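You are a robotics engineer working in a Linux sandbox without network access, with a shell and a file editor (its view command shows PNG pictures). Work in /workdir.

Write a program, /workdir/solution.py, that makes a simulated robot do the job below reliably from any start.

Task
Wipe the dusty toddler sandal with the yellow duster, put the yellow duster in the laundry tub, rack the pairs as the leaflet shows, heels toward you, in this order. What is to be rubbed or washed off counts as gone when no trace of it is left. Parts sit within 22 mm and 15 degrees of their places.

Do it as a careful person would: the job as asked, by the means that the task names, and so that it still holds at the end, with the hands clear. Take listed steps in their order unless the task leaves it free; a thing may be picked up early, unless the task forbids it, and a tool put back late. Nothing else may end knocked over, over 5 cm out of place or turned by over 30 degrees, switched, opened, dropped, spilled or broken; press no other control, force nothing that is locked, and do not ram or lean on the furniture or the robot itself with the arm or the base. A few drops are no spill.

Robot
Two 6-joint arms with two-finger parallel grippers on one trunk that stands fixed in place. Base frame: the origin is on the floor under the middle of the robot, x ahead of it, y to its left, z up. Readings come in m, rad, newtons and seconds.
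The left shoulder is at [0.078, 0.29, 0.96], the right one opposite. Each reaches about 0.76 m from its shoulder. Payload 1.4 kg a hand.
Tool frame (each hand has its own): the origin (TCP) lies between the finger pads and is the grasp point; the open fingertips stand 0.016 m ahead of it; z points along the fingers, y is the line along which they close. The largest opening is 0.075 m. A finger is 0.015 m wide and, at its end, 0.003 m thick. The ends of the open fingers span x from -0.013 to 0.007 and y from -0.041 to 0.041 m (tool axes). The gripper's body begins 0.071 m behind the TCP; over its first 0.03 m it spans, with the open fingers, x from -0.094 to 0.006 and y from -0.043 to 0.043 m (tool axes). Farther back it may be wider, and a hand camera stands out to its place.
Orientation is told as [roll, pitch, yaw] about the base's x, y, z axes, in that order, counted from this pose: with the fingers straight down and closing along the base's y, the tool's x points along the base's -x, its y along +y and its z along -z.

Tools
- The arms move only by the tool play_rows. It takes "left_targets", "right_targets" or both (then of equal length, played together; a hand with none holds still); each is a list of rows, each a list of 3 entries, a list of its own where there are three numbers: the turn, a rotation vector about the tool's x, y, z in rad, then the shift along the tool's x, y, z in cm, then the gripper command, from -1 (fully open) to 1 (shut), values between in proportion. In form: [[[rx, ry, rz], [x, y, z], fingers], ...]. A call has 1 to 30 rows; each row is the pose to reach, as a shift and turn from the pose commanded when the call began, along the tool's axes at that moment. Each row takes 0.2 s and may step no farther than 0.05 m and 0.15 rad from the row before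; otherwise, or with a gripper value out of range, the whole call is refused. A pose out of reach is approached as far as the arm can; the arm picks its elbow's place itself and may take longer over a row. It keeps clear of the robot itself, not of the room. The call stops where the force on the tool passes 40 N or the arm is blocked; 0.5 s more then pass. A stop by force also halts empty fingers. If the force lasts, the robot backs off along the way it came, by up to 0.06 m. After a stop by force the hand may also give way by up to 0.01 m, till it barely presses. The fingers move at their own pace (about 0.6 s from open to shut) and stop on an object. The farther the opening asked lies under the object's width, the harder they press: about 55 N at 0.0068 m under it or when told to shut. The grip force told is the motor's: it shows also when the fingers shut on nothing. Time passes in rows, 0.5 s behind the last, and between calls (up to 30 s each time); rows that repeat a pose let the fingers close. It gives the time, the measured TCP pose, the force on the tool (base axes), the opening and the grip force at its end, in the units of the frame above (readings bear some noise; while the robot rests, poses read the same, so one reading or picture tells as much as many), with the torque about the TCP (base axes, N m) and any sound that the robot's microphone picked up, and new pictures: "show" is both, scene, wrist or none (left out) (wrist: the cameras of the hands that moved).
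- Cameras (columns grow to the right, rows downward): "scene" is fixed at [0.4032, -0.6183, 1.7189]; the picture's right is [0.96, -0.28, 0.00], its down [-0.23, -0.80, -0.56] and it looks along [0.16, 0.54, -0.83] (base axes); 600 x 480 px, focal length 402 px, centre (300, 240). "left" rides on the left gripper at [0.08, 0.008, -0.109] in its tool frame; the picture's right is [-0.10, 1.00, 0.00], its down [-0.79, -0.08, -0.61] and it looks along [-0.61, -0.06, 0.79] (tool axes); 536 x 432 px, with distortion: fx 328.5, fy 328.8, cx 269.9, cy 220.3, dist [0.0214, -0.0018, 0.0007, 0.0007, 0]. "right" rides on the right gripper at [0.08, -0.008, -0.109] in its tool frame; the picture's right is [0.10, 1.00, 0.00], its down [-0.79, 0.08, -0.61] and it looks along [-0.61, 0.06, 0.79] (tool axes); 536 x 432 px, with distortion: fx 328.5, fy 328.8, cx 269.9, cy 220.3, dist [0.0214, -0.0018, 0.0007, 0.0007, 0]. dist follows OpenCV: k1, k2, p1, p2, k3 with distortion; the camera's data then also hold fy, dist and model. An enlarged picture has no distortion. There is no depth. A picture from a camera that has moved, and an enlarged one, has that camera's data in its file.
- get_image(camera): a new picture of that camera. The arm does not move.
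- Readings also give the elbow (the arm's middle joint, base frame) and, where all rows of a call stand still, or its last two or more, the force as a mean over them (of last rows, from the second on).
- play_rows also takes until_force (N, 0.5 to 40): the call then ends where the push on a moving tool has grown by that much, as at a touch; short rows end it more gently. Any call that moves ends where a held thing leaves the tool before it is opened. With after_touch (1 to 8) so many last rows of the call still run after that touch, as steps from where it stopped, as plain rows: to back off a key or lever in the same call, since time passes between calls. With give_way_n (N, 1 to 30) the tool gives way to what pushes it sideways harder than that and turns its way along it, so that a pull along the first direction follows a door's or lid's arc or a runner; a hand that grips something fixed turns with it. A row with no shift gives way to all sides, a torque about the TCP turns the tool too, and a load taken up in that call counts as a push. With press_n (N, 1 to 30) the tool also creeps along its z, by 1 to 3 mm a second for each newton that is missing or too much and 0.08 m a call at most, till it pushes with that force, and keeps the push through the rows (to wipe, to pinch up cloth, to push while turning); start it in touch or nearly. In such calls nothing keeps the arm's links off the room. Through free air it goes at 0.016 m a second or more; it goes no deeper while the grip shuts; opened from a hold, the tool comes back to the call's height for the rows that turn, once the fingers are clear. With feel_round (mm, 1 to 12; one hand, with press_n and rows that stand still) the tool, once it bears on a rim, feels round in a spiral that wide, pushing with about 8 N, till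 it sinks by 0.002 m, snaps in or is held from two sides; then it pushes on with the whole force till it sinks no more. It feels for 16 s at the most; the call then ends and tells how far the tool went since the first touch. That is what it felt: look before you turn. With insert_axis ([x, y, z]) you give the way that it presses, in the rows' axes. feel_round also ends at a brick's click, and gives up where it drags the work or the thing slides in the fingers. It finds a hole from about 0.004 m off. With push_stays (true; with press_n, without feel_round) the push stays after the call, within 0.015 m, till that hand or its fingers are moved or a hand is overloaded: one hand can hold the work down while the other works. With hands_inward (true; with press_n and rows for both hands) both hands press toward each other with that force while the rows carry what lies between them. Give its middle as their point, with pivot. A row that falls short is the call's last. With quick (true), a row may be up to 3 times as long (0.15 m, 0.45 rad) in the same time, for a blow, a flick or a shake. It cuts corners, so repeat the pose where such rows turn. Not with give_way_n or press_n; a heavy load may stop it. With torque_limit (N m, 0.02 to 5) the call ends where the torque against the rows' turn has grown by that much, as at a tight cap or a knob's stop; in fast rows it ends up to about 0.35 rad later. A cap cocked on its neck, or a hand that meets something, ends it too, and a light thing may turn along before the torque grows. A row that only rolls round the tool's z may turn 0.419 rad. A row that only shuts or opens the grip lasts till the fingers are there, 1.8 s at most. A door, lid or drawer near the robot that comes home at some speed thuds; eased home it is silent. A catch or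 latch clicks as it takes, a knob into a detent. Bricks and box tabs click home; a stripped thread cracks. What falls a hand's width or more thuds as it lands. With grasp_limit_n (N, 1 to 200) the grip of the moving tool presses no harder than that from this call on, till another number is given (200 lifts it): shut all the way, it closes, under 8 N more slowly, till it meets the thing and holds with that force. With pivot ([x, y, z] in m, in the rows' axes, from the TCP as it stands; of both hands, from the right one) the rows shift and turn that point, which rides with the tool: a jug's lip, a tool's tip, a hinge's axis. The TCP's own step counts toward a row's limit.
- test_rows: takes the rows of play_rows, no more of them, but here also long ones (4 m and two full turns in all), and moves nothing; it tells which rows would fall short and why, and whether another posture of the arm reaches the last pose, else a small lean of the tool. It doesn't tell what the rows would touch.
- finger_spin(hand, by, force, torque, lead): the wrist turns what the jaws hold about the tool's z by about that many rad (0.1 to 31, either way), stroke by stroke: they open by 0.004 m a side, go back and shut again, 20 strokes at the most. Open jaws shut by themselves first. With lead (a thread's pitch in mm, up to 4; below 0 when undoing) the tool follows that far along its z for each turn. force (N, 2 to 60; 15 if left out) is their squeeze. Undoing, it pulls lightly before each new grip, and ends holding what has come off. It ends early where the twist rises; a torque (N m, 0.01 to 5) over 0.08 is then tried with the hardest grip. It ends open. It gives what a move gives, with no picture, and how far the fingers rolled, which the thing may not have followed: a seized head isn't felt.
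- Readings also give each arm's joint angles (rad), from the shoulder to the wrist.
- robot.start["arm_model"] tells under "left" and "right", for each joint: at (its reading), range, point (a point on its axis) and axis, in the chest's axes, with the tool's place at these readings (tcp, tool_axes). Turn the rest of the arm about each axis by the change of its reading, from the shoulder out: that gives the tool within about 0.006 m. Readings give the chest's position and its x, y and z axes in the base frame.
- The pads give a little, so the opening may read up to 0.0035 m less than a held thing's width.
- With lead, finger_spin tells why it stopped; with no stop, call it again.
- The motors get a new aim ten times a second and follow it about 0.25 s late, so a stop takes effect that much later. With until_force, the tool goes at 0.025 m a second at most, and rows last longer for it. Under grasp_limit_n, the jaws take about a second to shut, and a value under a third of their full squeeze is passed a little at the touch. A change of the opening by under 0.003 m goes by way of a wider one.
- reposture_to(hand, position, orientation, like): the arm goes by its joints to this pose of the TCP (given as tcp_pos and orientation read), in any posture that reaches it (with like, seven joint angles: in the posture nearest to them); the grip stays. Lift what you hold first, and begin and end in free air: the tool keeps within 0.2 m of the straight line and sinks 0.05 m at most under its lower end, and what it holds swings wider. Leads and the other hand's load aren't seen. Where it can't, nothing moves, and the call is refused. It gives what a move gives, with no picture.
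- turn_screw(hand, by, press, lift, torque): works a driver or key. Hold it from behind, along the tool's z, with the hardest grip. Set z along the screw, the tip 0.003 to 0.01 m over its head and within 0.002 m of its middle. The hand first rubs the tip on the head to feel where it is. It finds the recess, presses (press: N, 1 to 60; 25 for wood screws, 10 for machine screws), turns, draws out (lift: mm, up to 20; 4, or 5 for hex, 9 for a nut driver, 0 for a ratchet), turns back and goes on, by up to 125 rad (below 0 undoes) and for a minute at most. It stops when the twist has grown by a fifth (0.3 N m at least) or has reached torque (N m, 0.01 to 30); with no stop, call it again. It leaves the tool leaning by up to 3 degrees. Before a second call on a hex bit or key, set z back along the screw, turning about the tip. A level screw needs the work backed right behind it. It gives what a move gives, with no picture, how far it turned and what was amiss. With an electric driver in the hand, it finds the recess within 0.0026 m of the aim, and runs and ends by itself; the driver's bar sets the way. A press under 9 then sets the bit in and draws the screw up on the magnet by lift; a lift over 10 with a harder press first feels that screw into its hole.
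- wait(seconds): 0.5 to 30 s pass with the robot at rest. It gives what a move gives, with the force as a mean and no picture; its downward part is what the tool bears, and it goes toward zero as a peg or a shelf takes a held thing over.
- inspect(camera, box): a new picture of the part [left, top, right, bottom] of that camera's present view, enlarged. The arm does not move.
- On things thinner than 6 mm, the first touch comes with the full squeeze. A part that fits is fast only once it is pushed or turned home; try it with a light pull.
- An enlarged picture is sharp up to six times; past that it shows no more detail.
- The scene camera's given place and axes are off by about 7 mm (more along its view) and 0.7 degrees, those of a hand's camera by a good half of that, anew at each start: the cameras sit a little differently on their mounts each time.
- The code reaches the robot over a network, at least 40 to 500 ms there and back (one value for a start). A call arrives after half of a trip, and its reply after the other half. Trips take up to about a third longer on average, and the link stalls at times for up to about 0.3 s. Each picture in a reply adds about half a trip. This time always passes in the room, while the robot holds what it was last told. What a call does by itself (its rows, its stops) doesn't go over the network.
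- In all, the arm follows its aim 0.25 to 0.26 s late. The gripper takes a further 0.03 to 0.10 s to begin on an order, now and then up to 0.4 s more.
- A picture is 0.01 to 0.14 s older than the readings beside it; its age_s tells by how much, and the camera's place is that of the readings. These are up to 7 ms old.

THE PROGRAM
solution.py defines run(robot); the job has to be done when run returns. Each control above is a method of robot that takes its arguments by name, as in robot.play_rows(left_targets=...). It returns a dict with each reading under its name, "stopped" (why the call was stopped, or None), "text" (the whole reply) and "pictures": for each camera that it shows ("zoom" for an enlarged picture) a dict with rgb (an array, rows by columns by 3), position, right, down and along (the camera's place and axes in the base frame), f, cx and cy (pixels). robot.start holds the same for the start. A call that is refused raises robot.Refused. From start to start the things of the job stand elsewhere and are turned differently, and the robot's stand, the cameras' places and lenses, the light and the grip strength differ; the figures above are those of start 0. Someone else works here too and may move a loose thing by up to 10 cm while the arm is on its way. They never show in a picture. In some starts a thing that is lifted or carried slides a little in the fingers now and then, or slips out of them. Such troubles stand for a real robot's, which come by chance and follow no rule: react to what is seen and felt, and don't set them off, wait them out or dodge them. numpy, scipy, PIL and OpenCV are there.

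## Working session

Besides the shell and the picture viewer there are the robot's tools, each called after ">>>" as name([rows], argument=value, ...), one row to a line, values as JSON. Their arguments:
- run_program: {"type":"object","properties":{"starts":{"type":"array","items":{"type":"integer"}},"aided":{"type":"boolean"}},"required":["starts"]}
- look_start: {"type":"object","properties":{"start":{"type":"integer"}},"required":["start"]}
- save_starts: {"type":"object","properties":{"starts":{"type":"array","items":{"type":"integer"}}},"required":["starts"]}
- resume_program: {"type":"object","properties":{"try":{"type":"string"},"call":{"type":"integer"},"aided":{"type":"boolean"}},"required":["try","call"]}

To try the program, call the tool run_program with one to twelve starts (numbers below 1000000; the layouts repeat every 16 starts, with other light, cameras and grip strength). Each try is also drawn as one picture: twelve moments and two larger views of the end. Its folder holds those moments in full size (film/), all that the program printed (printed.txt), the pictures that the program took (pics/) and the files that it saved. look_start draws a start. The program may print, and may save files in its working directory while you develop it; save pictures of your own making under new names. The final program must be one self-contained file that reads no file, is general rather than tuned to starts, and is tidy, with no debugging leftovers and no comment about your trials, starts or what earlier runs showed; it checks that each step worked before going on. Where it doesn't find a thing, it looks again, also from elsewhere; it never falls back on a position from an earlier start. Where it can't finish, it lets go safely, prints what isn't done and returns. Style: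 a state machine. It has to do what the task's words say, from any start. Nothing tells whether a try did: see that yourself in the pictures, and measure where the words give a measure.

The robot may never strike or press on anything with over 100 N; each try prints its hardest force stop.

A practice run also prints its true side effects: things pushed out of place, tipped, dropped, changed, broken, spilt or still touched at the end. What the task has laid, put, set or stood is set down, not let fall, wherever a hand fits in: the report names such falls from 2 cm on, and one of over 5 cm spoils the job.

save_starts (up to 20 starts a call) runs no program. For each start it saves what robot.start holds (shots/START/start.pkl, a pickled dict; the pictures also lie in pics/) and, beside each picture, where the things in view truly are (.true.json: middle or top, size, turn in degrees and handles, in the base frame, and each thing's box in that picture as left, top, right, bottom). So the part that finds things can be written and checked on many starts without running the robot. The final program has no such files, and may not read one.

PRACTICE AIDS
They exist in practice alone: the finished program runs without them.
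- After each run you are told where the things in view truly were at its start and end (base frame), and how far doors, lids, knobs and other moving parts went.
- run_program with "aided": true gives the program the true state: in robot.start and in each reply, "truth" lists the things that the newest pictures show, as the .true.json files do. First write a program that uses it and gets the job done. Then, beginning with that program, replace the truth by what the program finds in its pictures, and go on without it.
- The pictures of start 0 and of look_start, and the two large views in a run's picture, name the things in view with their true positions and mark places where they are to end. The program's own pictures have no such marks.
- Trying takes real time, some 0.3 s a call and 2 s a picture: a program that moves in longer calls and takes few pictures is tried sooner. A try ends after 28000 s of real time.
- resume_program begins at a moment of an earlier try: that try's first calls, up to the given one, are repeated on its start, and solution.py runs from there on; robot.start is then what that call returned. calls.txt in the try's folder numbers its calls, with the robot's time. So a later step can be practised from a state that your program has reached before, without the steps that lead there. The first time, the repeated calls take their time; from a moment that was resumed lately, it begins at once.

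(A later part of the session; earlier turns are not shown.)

View /workdir/dev/a.png

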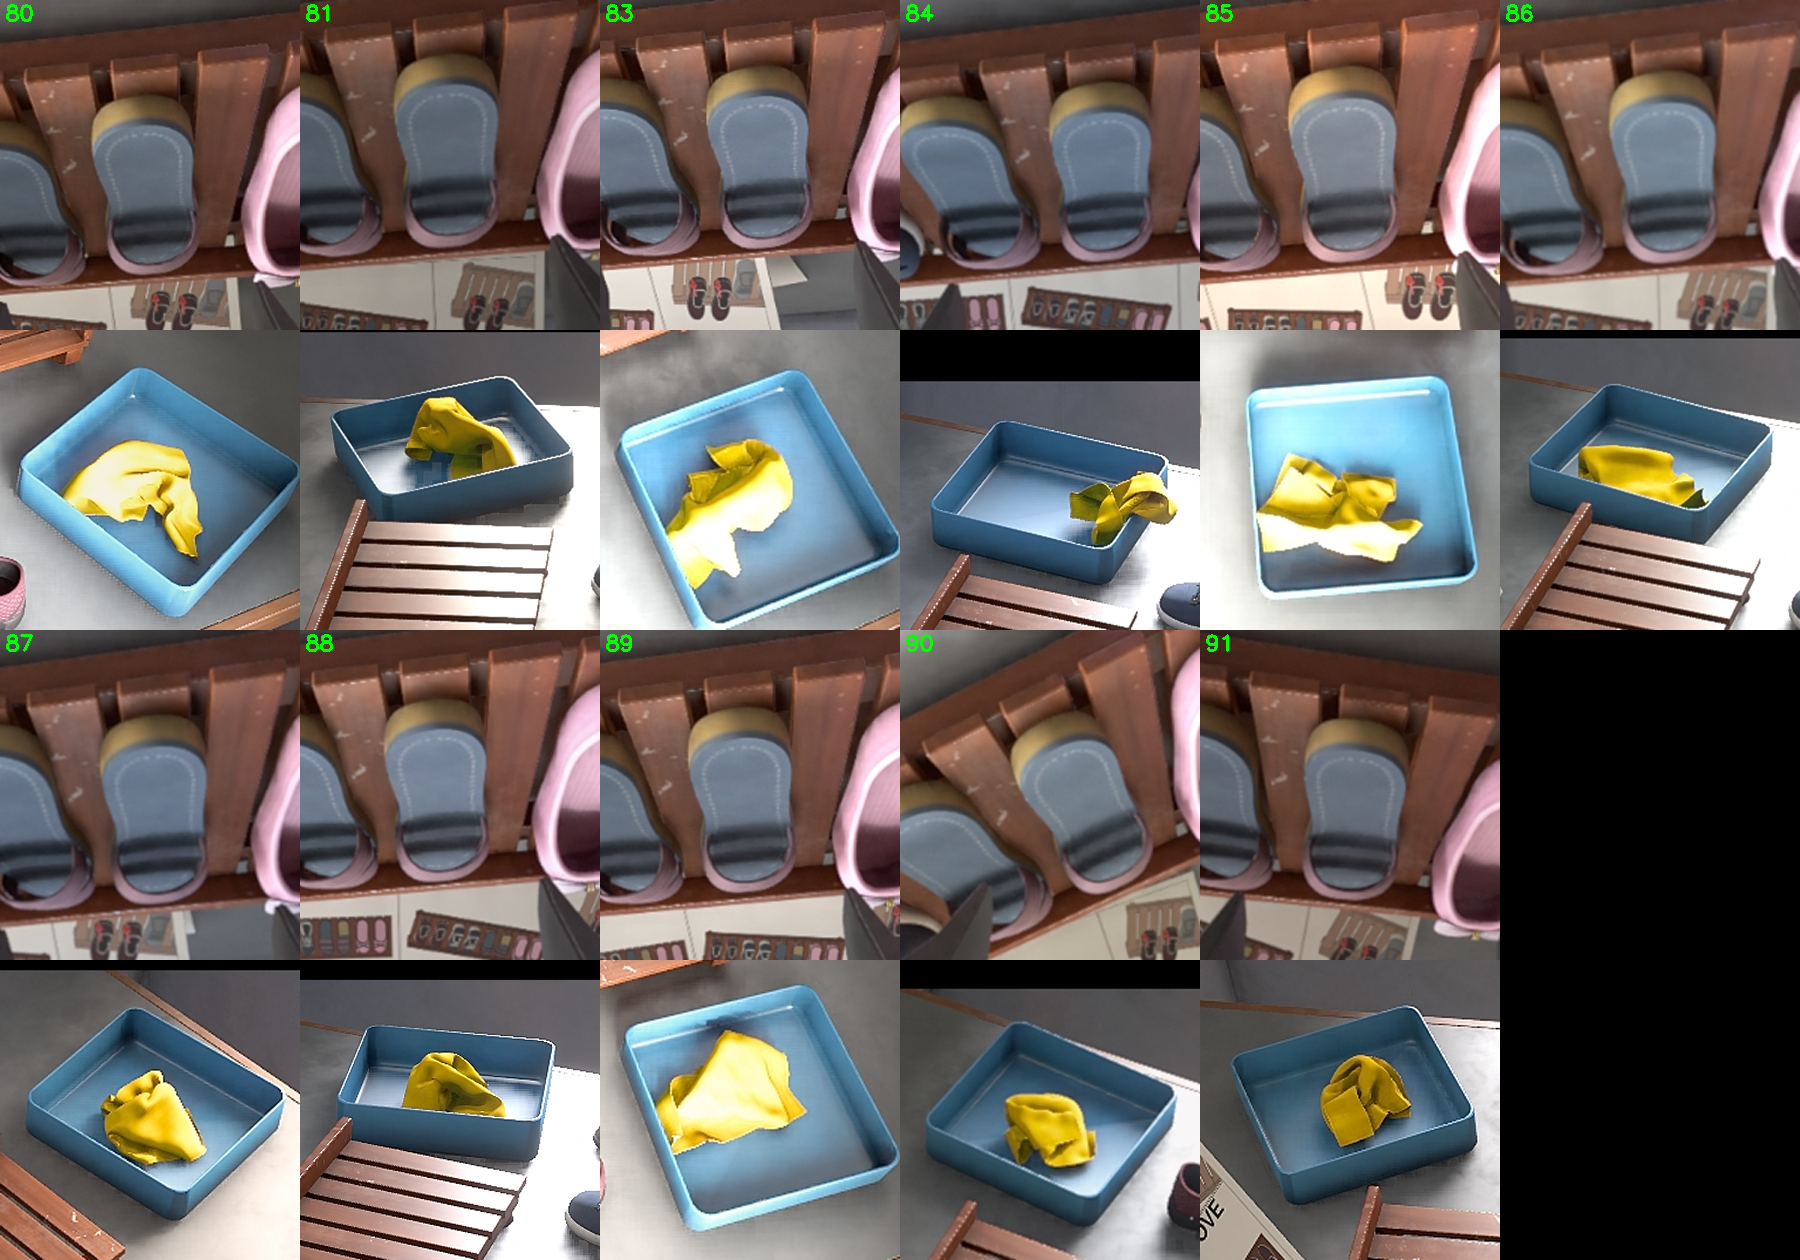

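```bash
cd /workdir; ls; ls src dev; wc -l src/*.py; cat src/80_job.py
```

```text
__pycache__
dev
pics
runs
shots
solution.py
src
start0
dev:
a.png
b.png
build.sh
colours.pkl
colours.py
data.py
dbg.py
e1.py
e2.py
e3.py
e4.py
e5.py
e6.py
e7.py
e8.py
ed.py
env.py
feet0.py
final.py
fit.pkl
fit3.pkl
fit3.py
fit3_data.pkl
fit3_data.py
fitshape.py
fitshape2.py
handerr.pkl
hdr.py
joint0.pkl
joint1.pkl
kin.py
lg.sh
lib0.py
lint.py
m0.png
m12.png
m6.png
montage.py
more_cases.py
mounts.pkl
mslip-on.png
mtrainer.png
places.py
replay.py
res.sh
s1.pkl
s2.pkl
s3.pkl
s4.pkl
shifts.pkl
show.py
slides.py
src_022
src_026
src_034
t_cast.py
t_cast2.py
t_cover.py
t_ctl.py
t_ctl2.py
t_dust.py
t_e8.py
t_e8b.py
t_fallen.py
t_fallen2.py
t_fallen3.py
t_fallen4.py
t_fallen5.py
t_fallen6.py
t_fallen_data.py
t_find.py
t_joint.py
t_joint2.py
t_joint3.py
t_joint4.py
t_lead.py
t_lead2.py
t_lead3.py
t_mem.py
t_multi.py
t_plan.py
t_rack.py
t_rack_sum.py
t_rest.py
t_seq.py
t_sights.py
t_slips.py
t_survey.py
t_truecam.py
truecam.pkl
util.py
v.py
wipes.py
x_drop.py
x_dusteronly.py
x_feet.py
x_percept.py
x_resume.py
x_skipduster.py
x_tumble.py

src:
00_head.py
05_things.py
10_geometry.py
20_shapes.py
30_vision.py
40_scene.py
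50_arm.py
60_plan.py
70_skills.py
80_job.py
    32 src/00_head.py
    61 src/05_things.py
   147 src/10_geometry.py
   142 src/20_shapes.py
   283 src/30_vision.py
   412 src/40_scene.py
   183 src/50_arm.py
   222 src/60_plan.py
   232 src/70_skills.py
   311 src/80_job.py
  2025 total
# ---------------------------------------------------------------- the job

# The looks that tell a pair apart: the slope of each (degrees), and the lead that settles it by then.
FEET_LOOKS = ((100, 0.07), (80, 0.07), (110, 0.0))


class State(Enum):
    SURVEY = auto()
    CHOOSE = auto()
    SEARCH = auto()
    LOOK_AROUND = auto()
    ALIGN = auto()
    TELL_FEET = auto()
    EXAMINE = auto()
    FETCH_DUSTER = auto()
    CHECK_DUST = auto()
    WIPE = auto()
    UNHOOK = auto()
    HAND_OVER = auto()
    STOW_DUSTER = auto()
    APPROACH = auto()
    PICK = auto()
    PLACE = auto()
    RECOVER = auto()
    GIVE_UP = auto()
    DONE = auto()


class Job:
    """The state machine. Each state is the method of its name, which gives the next state."""

    MOST_STEPS = 400
    MOST_SETBACKS = 35
    MOST_REPEATS = 7
    MOST_WIPES = 10

    def __init__(self, robot):
        self.robot = robot
        self.scene = Scene(robot)
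        self.arms = [Arm(robot, side) for side in SIDES]
        self.planner = Planner(self.scene, self.arms)
        self.hands = Hands(self.scene, self.planner, self.arms)
        self.unaligned = list(self.arms)
        self.move, self.dusty = None, None
        self.wipes, self.just_wiped, self.clean_looks, self.dust_seen = 0, False, 0, False
        self.stowed, self.reviewed = False, False

    def run(self):
        state, steps, setbacks = State.RECOVER, 0, []
        while state is not State.DONE:
            steps += 1
            repeats = max(map(setbacks.count, setbacks), default=0)
            if steps > self.MOST_STEPS or len(setbacks) > self.MOST_SETBACKS or repeats > self.MOST_REPEATS:
                state = State.GIVE_UP
            try:
                state = getattr(self, state.name.lower())()
            except (Trouble, self.robot.Refused) as trouble:
                setbacks.append(f"{state.name}: {trouble}")
                print(setbacks[-1])
                state = State.RECOVER
        self.report()

    def report(self):
        checks = {"the sandal is not wiped clean": self.clean, "the duster is not in the tub": self.stowed}
        checks.update({f"the {shoe.name} is not racked": self.scene.near_goal(shoe) for shoe in self.scene.shoes})
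        undone = [complaint for complaint, met in checks.items() if not met]
        print("Not done: " + "; ".join(undone) if undone else "Done.")

    @property
    def clean(self):
        return self.clean_looks >= (2 if self.dust_seen else 4)

    @property
    def wiped(self):
        return self.clean or self.wipes >= self.MOST_WIPES

    @property
    def duster_arm(self):
        return next((arm for arm in self.arms if arm.holds is self.scene.duster), None)

    @property
    def free_arms(self):
        return [arm for arm in self.arms if not arm.holds]

    def lacking(self):
        """The things that the next step needs and whose places are not known."""
        scene = self.scene
        if self.duster_arm:
            needed = [scene.tub if self.wiped else scene.sandal]
        else:
            needed = [scene.rack, scene.tub, *scene.shoes] + [scene.duster] * (not self.stowed)
        return [thing for thing in needed if thing.pose is None]

    def recover(self):
        for arm in self.arms:
            if arm.load:
                arm.grip(arm.load)
                arm.load.held, arm.load.last_place = bool(arm.holds), arm.position
            if arm.holds:
                arm.shift(max(TABLE + 0.17 - arm.aim[2], 0) * UP, 0.02)
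            else:
                arm.opening, arm.load = max(arm.opening, NARROW_OPENING), None
                self.hands.park(arm)
        return State.SURVEY

    def survey(self):
        scene = self.scene
        scene.survey(self.hands.cover())
        self.note_duster()
        return State.CHOOSE

    def note_duster(self):
        scene = self.scene
        if self.duster_arm:
            scene.forget_duster()
        elif self.wiped and scene.duster.pose is not None and scene.tub.pose is not None:
            self.stowed = scene.duster_in_tub(0.06 if self.stowed else 0.01)

    def choose(self):
        scene = self.scene
        if self.move and self.move.shoe.held:
            self.move = self.planner.set_down(self.move.shoe, self.move.grasp)
            return State.PLACE
        if self.lacking():
            return State.SEARCH
        scene.mark_ground()
        if self.unaligned:
            return State.ALIGN
        if self.duster_arm:
            return State.STOW_DUSTER if self.wiped or askew(scene.sandal.pose) else State.CHECK_DUST
        fallen = [shoe for shoe in scene.shoes if askew(shoe.pose)]
        if not fallen and not all(shoe.told for shoe in scene.shoes):
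            return State.TELL_FEET
        if any(shoe.doubtful for shoe in scene.shoes):
            return State.EXAMINE
        if fallen:
            self.move = self.planner.free_up(max(fallen, key=lambda shoe: shoe.solid[..., 2].mean()))
            return State.APPROACH
        if not self.stowed:
            return State.FETCH_DUSTER
        for shoe in scene.shoes:
            shoe.passed = scene.racked(shoe)
            if not shoe.passed:
                shoe.reseated += scene.near_goal(shoe)
                self.move, self.reviewed = self.planner.next_move(shoe), False
                return State.APPROACH
        if not self.reviewed:
            for shoe in scene.shoes:
                shoe.doubtful = self.reviewed = True
            return State.EXAMINE
        for arm in self.arms:
            self.hands.park(arm)
        return State.DONE

    def search(self):
        """Take the arms out of the scene camera's way and search its view; if in vain, settle any doubts first."""
        if not all(arm.parked for arm in self.free_arms):
            for arm in self.free_arms:
                self.hands.park(arm)
            self.survey()
        if self.scene.views:
            self.scene.search()
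        if not self.lacking():
            return State.CHOOSE
        in_doubt = any(shoe.doubtful for shoe in self.scene.shoes)
        return State.EXAMINE if in_doubt and not self.unaligned and not self.duster_arm else State.LOOK_AROUND

    def look_around(self):
        """Search with the hands' cameras, outward from where a lacking thing last was: for clear fits, then for any."""
        scene, places = self.scene, grid([0.48, 0.67], np.linspace(-0.45, 0.45, 6), [TABLE + 0.03])
        last = np.clip(self.lacking()[0].last_place, places.min(0), places.max(0))
        places = sorted([last, *places], key=lambda place: np.linalg.norm(place - last))
        for least, place in product((CLEAR_FIT, WEAK_FIT), places):
            arms = [arm for arm in self.free_arms if abs(place[1] - arm.kin.base[1]) < 0.45]
            if not arms:
                continue
            view = self.hands.look(arms, level(place, 0))[0]
            if scene.rack.pose is None:
                scene.find_rack(view)
            if scene.rack.pose is not None:
                scene.find_shoes([view], least)
                if scene.tub.pose is None:
                    scene.find_tub([view])
                if scene.duster.pose is None:
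                    scene.find_duster([view])
                    self.note_duster()
            if not self.lacking():
                return State.CHOOSE
        raise Trouble("not to be found: " + ", ".join(thing.name for thing in self.lacking()))

    def align(self):
        """Learn where a hand truly is by a look at the shoes before the rack, and see where the rack ends."""
        arm, rack = self.unaligned[-1], self.scene.rack
        self.hands.look([arm], level(spot((-0.17, 0.2 * SIDES[arm.side], 0), rack.pose), 0))
        self.scene.count_slats(self.hands.look([arm], level(spot((-0.06, 0.27 * SIDES[arm.side], 0), rack.pose), 0))[0])
        self.unaligned.remove(arm)
        return State.CHOOSE

    def tell_feet(self):
        """Tell left shoes from right ones by how they curve, seen from above, and the dusty sandal from its mate."""
        scene = self.scene
        shoe = min((shoe for shoe in scene.shoes if not shoe.told), key=lambda shoe: (len(shoe.curves), -shoe.pose[1]))
        (slope, clear), before = FEET_LOOKS[min(len(shoe.curves), len(FEET_LOOKS) - 1)], shoe.pose
        view = self.hands.look_at(self.free_arms, shoe, slope=deg(slope), keen=4)
        if apart(shoe.pose, before) > 0.02 or askew(shoe.pose):
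            return State.CHOOSE
        shoe.curves.append(scene.leftness(view, shoe))
        shoe.dust = np.nansum(scene.dust(view, shoe))
        left, right = scene.pair(shoe)
        lead = sum(left.curves) - sum(right.curves)
        if len(left.curves) == len(right.curves) and abs(lead) >= clear:
            left.told = right.told = True
            if shoe.kind is KINDS["sandal"] and not self.wiped:
                scene.sandal = left if (left.dust > right.dust) == (lead > 0) else right
            if lead < 0:
                left.swap(right)
        return State.SURVEY if all(shoe.told for shoe in scene.shoes) else State.TELL_FEET

    def examine(self):
        """Look at the doubtful shoes from nearby, the nearest first."""
        doubtful = [shoe for shoe in self.scene.shoes if shoe.doubtful]
        while doubtful:
            active = min(self.free_arms, key=lambda arm: arm.parked)
            doubtful.sort(key=lambda shoe: np.linalg.norm(shoe.pose[:3] - active.position))
            self.hands.look_at(self.free_arms, doubtful.pop(0))
        return State.SURVEY

    def fetch_duster(self):
        arm = self.hands.pinch_duster()
        self.hands.stand_by(arm, self.scene.sandal.pose[:3])
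        return State.SURVEY

    def check_dust(self):
        """See where the sandal stands now and what dust is left. It is clean once two looks in a row show none."""
        scene, sandal = self.scene, self.scene.sandal
        self.hands.stand_by(self.duster_arm, sandal.pose[:3])
        scene.cover = self.hands.cover()
        view = scene.close_up(sandal.pose)
        fit, just_wiped, self.just_wiped = scene.standing_fit(view, sandal), self.just_wiped, False
        if merit(fit) < 1.5 and just_wiped:
            return State.UNHOOK
        sandal.put(fit.pose if merit(fit) >= 1.5 else None)
        if sandal.pose is None:
            return State.SURVEY
        dust = scene.dust(view, sandal)
        self.dusty, self.dust_seen = ~(dust < 0.035), self.dust_seen or (dust > 0.15).any()
        self.clean_looks = 0 if self.dusty.any() else self.clean_looks + 1
        return State.SURVEY if self.wiped else State.WIPE

    def wipe(self):
        holder, sandal = self.duster_arm, self.scene.sandal
        arm, axes = self.planner.wiping_pose([holder, self.hands.other(holder)], sandal)
        if arm is not holder:
            return State.HAND_OVER
        rear, front = self.dusty | ~self.dusty.any()
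        self.wipes, self.just_wiped = self.wipes + 1, True
        self.hands.wipe(arm, axes, sandal, -0.062 if rear else -0.045, -0.026 if front else -0.04)
        return State.CHECK_DUST

    def unhook(self):
        """A sandal that is gone after a wipe may hang on the duster: set that down there and draw it off again."""
        sandal = self.scene.sandal
        self.hands.wipe(*self.planner.wiping_pose([self.duster_arm], sandal), sandal, -0.062, -0.062, rounds=0)
        return State.CHECK_DUST

    def hand_over(self):
        giver = self.duster_arm
        self.hands.hand_over(giver)
        self.hands.park(giver)
        return State.SURVEY

    def stow_duster(self):
        scene = self.scene
        points = placed(grid(span(0.03, 0.01), span(0.03, 0.01), np.arange(0.025, 0.11, 0.015)), scene.tub.pose)
        extra = 400 * ((points - scene.tub.pose[:3])[:, :2] ** 2).sum(1) + 12 * (points[:, 2] - TABLE)
        arm, position, axes = self.planner.fingertip_pose(points, extra, scene.obstacles(), "reach into the tub")
        if arm is not self.duster_arm:
            return State.HAND_OVER
        self.hands.lay_duster(arm, position, axes, scene.tub)
        self.hands.park(arm)
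        return State.SURVEY

    def approach(self):
        shoe, grasp = self.move.shoe, self.move.grasp
        before = shoe.pose
        self.hands.look_at([grasp.arm], shoe, slope=deg(115 if grasp.facing else 65))
        return State.SURVEY if apart(shoe.pose, before) > 0.012 else State.PICK

    def pick(self):
        self.hands.pick(self.move.shoe, self.move.grasp)
        return State.PLACE

    def place(self):
        self.hands.place(*self.move[:3])
        return State.EXAMINE

    def give_up(self):
        """Set down what the hands hold and take them away, as far as that can be done."""
        for arm in self.arms:
            with suppress(Trouble, self.robot.Refused):
                if self.move and arm.holds is self.move.shoe:
                    self.hands.place(*self.planner.set_down(self.move.shoe, self.move.grasp)[:3])
            with suppress(Trouble, self.robot.Refused):
                if arm.holds:
                    self.hands.let_go(arm)
                self.hands.park(arm)
        return State.DONE


def run(robot):
    Job(robot).run()
```

```bash
cd /workdir; cat src/40_scene.py
```

```text
# ---------------------------------------------------------------- where the things are

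class Trouble(Exception):
    """A step did not go as it should."""


class Thing:
    """A thing's shape and its pose as the scene camera has it; None while that is not known.

    `last_fit` is how it showed in the last survey. While it is `doubtful`, it needs a close look.
    A search for it begins at its `last_place`.
    """

    def __init__(self, name, shape):
        self.name, self.shape, self.held, self.last_place = name, shape, False, np.zeros(3)
        self.pose, self.doubtful, self.last_fit = None, False, None

    def put(self, pose, doubtful=False):
        if pose is None or self.pose is None or apart(pose, self.pose) > 0.02:
            self.last_fit = None
        self.pose, self.doubtful = pose, doubtful

    @property
    def solid(self):
        return placed(self.shape.triangles, self.pose)

    def distance(self, points):
        return self.shape.distance(unplaced(points, self.pose))


class Shoe(Thing):
    """Until it is `told` from its mate by its `curves`, a shoe's pose may be that of the mate.

    It is `set_down` if a hand left it where it is, and `passed` once the job has gone on to the next shoe.
    `misses` are the places at which close looks have not found it since it was last seen.
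    """

    def __init__(self, kind, foot, place):
        super().__init__(f"{'left' if foot > 0 else 'right'} {kind}", shoe_shape(KINDS[kind], foot))
        self.kind, self.foot, self.place = KINDS[kind], foot, place
        self.told, self.curves, self.dust = False, [], 0.0
        self.set_down, self.passed, self.reseated, self.misses = False, False, 0, []

    def swap(self, mate):
        """Take each of the two for the other."""
        for name in ("pose", "doubtful", "last_fit", "last_place"):
            own, other = getattr(self, name), getattr(mate, name)
            setattr(self, name, other)
            setattr(mate, name, own)


def apart(pose, other):
    """How far two poses are from each other, counting a turn by what it does 5 cm from the middle."""
    return max(np.linalg.norm(pose[:2] - other[:2]), 0.05 * twist_between(pose, other))


def twist_between(pose, other):
    return np.linalg.norm(turn_vector(axes_of(pose) @ axes_of(other).T))


def close(pose, other, shift, twist):
    return np.linalg.norm(pose[:3] - other[:3]) < shift and twist_between(pose, other) < twist


# How far the scene camera may be swayed from its given place.
SCENE_SPREAD = np.diag([0.006] * 3 + [0.008] * 3) ** 2

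# The credit that a fit needs to be taken for a missing shoe.
WEAK_FIT, CLEAR_FIT = 1.25, 1.45

# The turns in which to look for a shoe: standing, and propped up at one end or side, on its side or upside down.
STANDING = upright(np.arange(0, 360, 15))
FALLEN = np.vstack([deg(grid(np.arange(0, 360, 15), [pitch], [roll])) for pitch, roll in
                    ((-20, 0), (20, 0), (0, -30), (0, 30), (0, -85), (0, 85), (0, 180))])


class Scene:
    """Finds the things of the job in pictures, and keeps track of them."""

    def __init__(self, robot):
        self.robot = robot
        self.camera, self.sway = View(robot.start["pictures"]["scene"]), np.zeros(6)
        self.rack, self.tub = Thing("rack", rack_shape()), Thing("tub", tub_shape())
        self.leaflet = Thing("leaflet", block_shape(0.1, 0.36, 0.26, "white"))
        self.duster = Thing("duster", block_shape(0.06, 0.06, 0.03, "yellow"))
        self.shoes = [Shoe(*step) for step in LEAFLET]
        self.sandal = None
        self.cloth = np.zeros((0, 3))
        self.ground = np.zeros((0, 2))
        self.cover = np.zeros((0, 4))
        self.views = []

    def known(self, *but):
        """The things with a modelled look whose poses are known."""
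        return [t for t in (self.rack, self.tub, *self.shoes) if t.pose is not None and t not in but]

    def obstacles(self, *but):
        return self.known(*but) + [t for t in (self.leaflet, self.duster) if t.pose is not None and t not in but]

    def solids(self, *but):
        return np.vstack([NOTHING] + [thing.solid for thing in self.known(*but)])

    def missing(self):
        return [shoe for shoe in self.shoes if shoe.pose is None and not shoe.held]

    def pair(self, shoe):
        return [mate for mate in self.shoes if mate.kind is shoe.kind]

    def goal(self, shoe, back=0.005):
        """A shoe's pose in the leaflet, taken back a little to keep its toe off the rack's rail."""
        return level(spot((-0.0034 - back, shoe.place, RACK_TOP), self.rack.pose), self.rack.pose[3])

    def near_goal(self, shoe):
        return shoe.pose is not None and close(shoe.pose, self.goal(shoe, 0.0), 0.018, deg(12))

    def racked(self, shoe):
        """Whether a shoe has been set down well at its place, or stands well enough to be left alone by now."""
        return self.near_goal(shoe) and (shoe.passed or shoe.reseated >= 2
                                         or shoe.set_down and close(shoe.pose, self.goal(shoe, 0.004), 0.011, deg(7)))

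    def floor(self, points):
        """The height of what bears a thing at these places: the rack, the tub or the table."""
        height = np.full(points.shape[:-1], TABLE)
        for thing, half, top in ((self.rack, (0.086, 0.3), RACK_TOP), (self.tub, (0.09, 0.083), 0.004)):
            if thing.pose is not None:
                height[(np.abs(unplaced(points, thing.pose)[..., :2]) < half).all(-1)] += top
        return height

    def on_table(self, points):
        """Which of the points lie among the places where things have stood, and so surely over the table."""
        sides = np.roll(self.ground, -1, 0) - self.ground
        arms = points[..., None, :2] - self.ground
        return (sides[:, 0] * arms[..., 1] - sides[:, 1] * arms[..., 0] >= 0).all(-1)

    def places(self, xs, ys):
        """A grid of places given in the rack's axes, each at the height of what lies there."""
        places = placed(grid(xs, ys, [0.0]), self.rack.pose)
        places[:, 2] = self.floor(places)
        return places.reshape(len(xs), len(ys), 3)

    def vacant(self, points, margin, *but):
        free = np.ones(len(points), bool)
        for shoe in self.known(self.rack, self.tub, *but):
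            free &= shoe.distance(points) > margin
        return free

    def zoom(self, points):
        """An enlarged picture of the part of the scene that holds these points, without what the arms cover."""
        at, full = self.camera.swayed(self.sway).project(points)[0], self.camera.size
        size = np.ceil(full * np.clip((np.ptp(at, axis=0) / full).max(), 1 / 7, 1)).astype(int)
        corner = np.clip((at.min(0) + at.max(0) - size) / 2, 0, full - size).astype(int)
        reply = self.robot.inspect(camera="scene", box=[*corner.tolist(), *(corner + size).tolist()])
        view = View(reply["pictures"]["zoom"]).swayed(self.sway)
        view.hide(balls=self.cover)
        return view

    def close_up(self, pose):
        return self.zoom(pose[:3] + grid([-0.09, 0.09], [-0.09, 0.09], [0.0, 0.05]))

    def best_view(self, pose):
        return min(self.views, key=lambda view: np.abs(view.project(pose[:3] + 0.02 * UP)[0] / view.size - 0.5).max())

    def survey(self, cover):
        """Look at the whole table past the balls that cover the arms; note the things that look changed."""
        self.cover = cover
        if self.rack.pose is None or self.rack.doubtful:
            self.survey_rack()
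        if self.rack.pose is None:
            return
        self.views = [self.zoom(placed(grid([-0.3, 0.08], [-0.06 * end, 0.6 * end], [0.0, 0.07]), self.rack.pose))
                      for end in (1, -1)]
        if (clearance(self.camera.eye, self.cloth, cover) > 0).all():
            self.find_duster(self.views)
        for thing in self.known():
            fit = refine(self.best_view(thing.pose), thing.shape, thing.pose, self.solids(thing))
            if fit.share > (0.25 if thing is self.rack else 0.5):
                before = thing.last_fit or Fit(fit.pose, colour=1.5)
                shifted = merit(fit) > 1.3 and apart(fit.pose, before.pose) > 0.012
                thing.doubtful |= shifted or merit(fit) < merit(before) - 0.5
                thing.last_fit = fit
        if self.tub.pose is None or self.tub.doubtful:
            self.find_tub(self.views)

    def match_rack(self, view):
        """The camera's sway and the rack's fit that agree best. The slats repeat, so each pitch is tried anew."""
        shape, others, tries = self.rack.shape, self.solids(self.rack), [(np.zeros(6), Fit())]
        xs, ys = np.arange(0.4, 0.95, 0.012), span(0.36, 0.012)
        places = near_colour(view, "wood", grid(xs, ys, [TABLE]).reshape(len(xs), -1, 3), 0.1)
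        for rough in search(view, shape, places, upright(span(20, 4)), others, 1):
            for pitch in span(0.024, 0.006):
                sway = np.r_[0, 0, 0, pitch * view.axes[:, 0]]
                camera = view.swayed(sway)
                middle = camera.onto(view.project(rough[:3] + RACK_TOP * UP)[0], TABLE + RACK_TOP)
                places = grid(middle[0] + span(0.012, 0.004), middle[1] + span(0.06, 0.003), [TABLE])
                for pose in search(camera, shape, places, rough[3:] + upright(span(3, 1.5)), others, 2, 0.02):
                    found, _, fits = adjust(view, [shape], [pose], [0.03], SCENE_SPREAD, sway, others)
                    tries.append((found, fits[0]))
        return max(tries, key=lambda pair: merit(pair[1]))

    def survey_rack(self):
        """Find the rack, unless it is known and unmoved, and correct the scene camera's place by it."""
        rack, self.rack.doubtful = self.rack, False
        rough = self.match_rack(View(self.robot.get_image(camera="scene")["pictures"]["scene"]).swayed(self.sway))[1]
        if rough.pose is not None:
            view = self.zoom(placed(grid([-0.12, 0.12], [-0.37, 0.37], [0.0, 0.06]), rough.pose))
            sway, fit = self.match_rack(view)
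            unmoved = 0.0 if rack.pose is None else merit(refine(view, rack.shape, rack.pose, self.solids(rack), 0.003))
            if merit(fit) > max(1.0, unmoved + 0.25):
                self.sway = self.sway + sway
                self.put_rack(fit.pose)

    def find_rack(self, view):
        fit = self.match_rack(view)[1]
        if merit(fit) > 1.5 and fit.share > 0.4:
            self.put_rack(fit.pose)

    def count_slats(self, view):
        """Shift the rack by a slat if a close view of its end shows that it ends elsewhere."""
        rack = self.rack
        poses = [level(spot((0, slats * SLAT_PITCH, 0), rack.pose), rack.pose[3]) for slats in (0, -1, 1)]
        merits = [merit(Pattern(view, rack.shape, pose, self.solids(rack)).rate(view, pose)) for pose in poses]
        self.put_rack(poses[np.argmax(np.add(merits, [0.08, 0, 0]))])

    def put_rack(self, pose):
        self.rack.put(pose)
        self.leaflet.put(level(spot((0.225, 0, 0), pose), pose[3]))

    def find_duster(self, views):
        """The duster is the largest yellow patch; `cloth` holds points of it."""
        patches = []
        for view in views:
            labels = ndimage.label(view.yellow)[0]
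            for label in np.flatnonzero(np.bincount(labels.ravel())[1:] > 80) + 1:
                pixels = np.argwhere(labels == label)[::3, ::-1].astype(float)
                height = np.median(self.floor(view.onto(pixels, TABLE + 0.03))) + 0.013
                points = view.onto(pixels, height)
                if np.linalg.norm(points.mean(0) - self.rack.pose[:3]) < 0.75:
                    patches.append((len(points) / view.scale(points.mean(0)) ** 2, points))
        self.cloth = max(patches, key=lambda patch: patch[0], default=(0, np.zeros((0, 3))))[1]
        self.duster.pose = level(self.cloth.mean(0) - 0.013 * UP, 0.0) if len(self.cloth) else None

    def forget_duster(self):
        self.find_duster([])

    def confirm_duster(self):
        """Make sure that what shows of the duster past the arms lies where the duster was."""
        before = self.cloth
        self.find_duster([self.zoom(before.mean(0) + grid([-0.2, 0.2], [-0.2, 0.2], [0.0]))])
        if (KDTree(before).query(self.cloth)[0] > 0.02).sum() > 0.25 * len(self.cloth):
            raise Trouble("the duster has moved")

    def find_tub(self, views):
        fits, turns = [], upright(np.arange(-80, 91, 10))
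        for view in views:
            places = near_colour(view, "aqua", self.places(span(0.3, 0.01), span(0.7, 0.01)), 0.07)
            starts = search(view, self.tub.shape, places[places[:, 2] == TABLE], turns, count=4)
            fits += [refine(view, self.tub.shape, pose, self.solids(self.tub)) for pose in starts]
        fit = max((fit for fit in fits if fit.share > 0.3 and merit(fit) > 1.3), key=merit, default=None)
        self.tub.put(fit.pose if fit else self.tub.pose)

    def find_shoes(self, views, least):
        """Search for the missing shoes, taking the clearest first. Gives those that were found.

        A fit needs the `least` credit, and more where the shoe has been looked for in vain.
        Only a shoe that has been seen from nearby before is also looked for as a fallen one.
        If its mate may have moved too, the two have to be told apart anew.
        """
        missing = self.missing()
        for pair in map(self.pair, missing):
            if all(shoe in missing or shoe.doubtful and not shoe.passed for shoe in pair):
                for shoe in pair:
                    shoe.told, shoe.curves = False, []
        places = self.places(np.arange(-0.34, 0.2, 0.007), span(0.68, 0.007))
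        for turns in (STANDING, STANDING, FALLEN):
            fits = []
            for shoe in self.missing():
                sought_already = shoe.foot < 0 and self.pair(shoe)[0] in self.missing()
                if sought_already or turns is FALLEN and not shoe.last_place.any():
                    continue
                for view in views:
                    near = near_colour(view, shoe.kind.colour, places, 0.035)
                    starts = search(view, shoe.shape, near[self.vacant(near, 0.0)], turns, self.solids())
                    fits += [(refine(view, shoe.shape, pose, self.solids()), shoe.kind) for pose in starts]
            for fit, kind in sorted(fits, key=lambda pair: -merit(pair[0]) - 0.3 * pair[0].share):
                shoe = next((shoe for shoe in self.missing() if shoe.kind is kind), None)
                spine = placed(grid(span(0.05, 0.025), [0], [0.02]), fit.pose)
                if shoe and fit.share > 0.35 and self.vacant(spine, 0.008).all():
                    misses = sum(np.linalg.norm(fit.pose[:2] - miss[:2]) < 0.06 for miss in shoe.misses)
                    if self.credit(shoe, fit) > least + 0.2 * misses:
                        shoe.put(fit.pose, doubtful=True)
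        return [shoe for shoe in missing if shoe.pose is not None]

    def search(self):
        """Find the missing shoes in the latest views of the scene camera, and fit each in a close-up."""
        for shoe in self.find_shoes(self.views, WEAK_FIT):
            if not askew(shoe.pose):
                shoe.pose = self.standing_fit(self.close_up(shoe.pose), shoe).pose

    def standing_fit(self, view, shoe):
        """The best fit of a shoe that stands level within a few centimetres of its pose, however it is turned."""
        places, others = shoe.pose[:3] + grid(span(0.03, 0.005), span(0.03, 0.005), [0]), self.solids(shoe)
        places[:, 2] = self.floor(places)
        starts = search(view, shoe.shape, places, STANDING + [shoe.pose[3], 0, 0], others, 4, 0.012)
        fits = [refine(view, shoe.shape, start, others) for start in [self.stood_up(shoe.pose), *starts]]
        return max(fits, key=lambda fit: self.credit(shoe, fit))

    def stood_up(self, pose):
        return level(np.r_[pose[:2], self.floor(pose[None, :3])], pose[3])

    def fallen_fits(self, view, shoe):
        """Fits of a shoe that may lie in any way near its pose, each slid along the line of sight until it rests."""
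        places = grid(shoe.pose[0] + span(0.049, 0.007), shoe.pose[1] + span(0.049, 0.007), [TABLE, TABLE + RACK_TOP])
        places, others = places[places[:, 2] < self.floor(places) + 0.01], self.solids(shoe)
        for start in [shoe.pose + [0, 0, 0, 0, 0.001, 0], *search(view, shoe.shape, places, FALLEN, others, 12, 0.012)]:
            pose = refine(view, shoe.shape, start, others).pose
            for give in (0.02, 0.003):
                gaps, ray = self.gaps(shoe, pose), pose[:3] - view.eye
                drop = np.clip(gaps[gaps > -0.025].min(initial=0.02), -0.02, 0.02)
                fit = refine(view, shoe.shape, pose - np.r_[ray * drop / ray[2], 0, 0, 0], others, give)
                pose = fit.pose
            yield fit

    def gaps(self, shoe, pose):
        """How high the points of a shoe at this pose are above what bears it."""
        points = placed(shoe.shape.points * [0.95, 0.9, 1], pose)
        return points[:, 2] - self.floor(points)

    def credit(self, shoe, fit):
        """The merit of a shoe's fit, less for what of it would lie within the furniture or the other shoes."""
        within = ~self.vacant(placed(shoe.shape.points * [0.85, 0.7, 0.8], fit.pose), 0.001, shoe)
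        return merit(fit) - 2 * np.mean(self.gaps(shoe, fit.pose) < -0.01) - 2 * within.mean()

    def locate(self, view, shoe):
        """The fit of a shoe near its pose in a close view: standing, unless it clearly does not."""
        def tread(fit):
            return view.lined(placed(grid(np.arange(-0.05, 0.005, 0.001), span(0.012, 0.001), [0.01]), fit.pose)) - 0.3

        def score(fit):
            return self.credit(shoe, fit) + (tread(fit) if abs(quarters(fit.pose[5])) == 2 else 0.0)

        standing = self.standing_fit(view, shoe)
        if score(standing) > 2.1 and tread(standing) < 0 and not askew(shoe.pose):
            return standing
        fallen = max(self.fallen_fits(view, shoe), key=score)
        standing = max(standing, refine(view, shoe.shape, self.stood_up(fallen.pose), self.solids(shoe)), key=score)
        lead = 0.5 if shoe.passed or axes_of(fallen.pose)[2, 2] > np.cos(deg(12)) else 0.2
        return fallen if fallen.share > 0.65 and score(fallen) > score(standing) + lead else standing

    def mark_ground(self):
        feet = [placed(thing.shape.points * 0.9, thing.pose)[:, :2] for thing in self.known()]
        self.ground = cv2.convexHull(np.vstack(feet + [self.ground]).astype(np.float32))[:, 0]

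    def dust(self, view, sandal):
        """How much yellower than the bare footbed its rear and its front half are; nan where they do not show."""
        def blueness(station, half_length, half_width):
            points = placed(grid(station + span(half_length, 0.001), span(half_width, 0.001), [0.0155]), sandal.pose)
            seen = view.shows(points) & ~covered(view, points, self.solids())
            at = view.project(points[seen])[0].round().astype(int)
            return np.mean(view.tones[at[:, 1], at[:, 0], :2] @ [-1, 1]) if seen.mean() > 0.4 else np.nan

        bare = np.fmax(blueness(-0.068, 0.002, 0.006), blueness(0.0, 0.003, 0.012))
        return bare - np.array([blueness(-0.05, 0.01, 0.014), blueness(-0.024, 0.009, 0.014)])

    def duster_in_tub(self, margin):
        inside = np.abs(unplaced(self.cloth, self.tub.pose)[:, :2]) < np.array([0.097, 0.09]) + margin
        return inside.all(1).mean() > 0.8

    def confirm(self, thing, cover):
        """Make sure that a thing is still where it was, if enough of it shows past the arms."""
        self.cover = cover
        fit = refine(self.close_up(thing.pose), thing.shape, thing.pose, self.solids(thing))
        if fit.share > 0.3 and (merit(fit) < 1.1 or apart(fit.pose, thing.pose) > 0.015):
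            thing.doubtful = True
            raise Trouble(f"the {thing.name} has moved")

    def leftness(self, view, shoe):
        """How much better a shoe's edges fit a left shoe's shape than a right one's."""
        nudges = grid(span(0.002, 0.001), span(0.003, 0.0005), span(0.004, 0.004), span(0.05, 0.01))
        poses = np.c_[placed(nudges[:, :3], shoe.pose), shoe.pose[3:] + nudges[:, 3:] * [1, 0, 0]]
        both = [Pattern(view, mate.shape, shoe.pose, self.solids(shoe)) for mate in self.pair(shoe)]
        if not all(seen.usable for seen in both):
            return 0.0
        left, right = (seen.match(view, lambda points: placed(points, poses), 0.0007)[1].max() for seen in both)
        return left - right

    def sight(self, arm, subject=None, just_seen=False):
        """Look through a hand's camera. Corrects the arm's place by the things in view, and fits the subject.

        A subject that has just been seen better stays where it is, unless the picture clearly says otherwise.
        Things that should show and do not become doubtful. Gives the corrected view and the fits of the things.
        """
        view = arm.photograph()
        things = [t for t in self.known(subject) if view.shows(placed(t.shape.middles, t.pose)).mean() > 0.1]
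        things += [subject] if subject else []
        shapes, poses = [t.shape for t in things], [t.pose for t in things]
        gives = [0.0005 if t is self.rack else 0.01 if t is subject else 0.003 for t in things]
        sway = best_sway(view, shapes, poses, gives, arm.spread)
        if subject:
            camera = view.swayed(sway)
            fit = (self.standing_fit if just_seen else self.locate)(camera, subject)
            if just_seen:
                kept = refine(camera, subject.shape, subject.pose, self.solids(subject), give=0.001)
                if merit(fit) < merit(kept) + min(0.45, 40 * apart(fit.pose, subject.pose)):
                    fit, gives[-1] = kept, 0.001
            poses[-1] = fit.pose
        sway, spread, fits = adjust(view, shapes, poses, gives, arm.spread, sway, reaches=(5, 4, 3, 2, 2, 1.5))
        arm.learn(sway, spread)
        for thing, fit in zip(things, fits):
            thing.doubtful |= fit.share > 0.5 and merit(fit) < 0.6
        return view.swayed(sway), dict(zip(things, fits))
```

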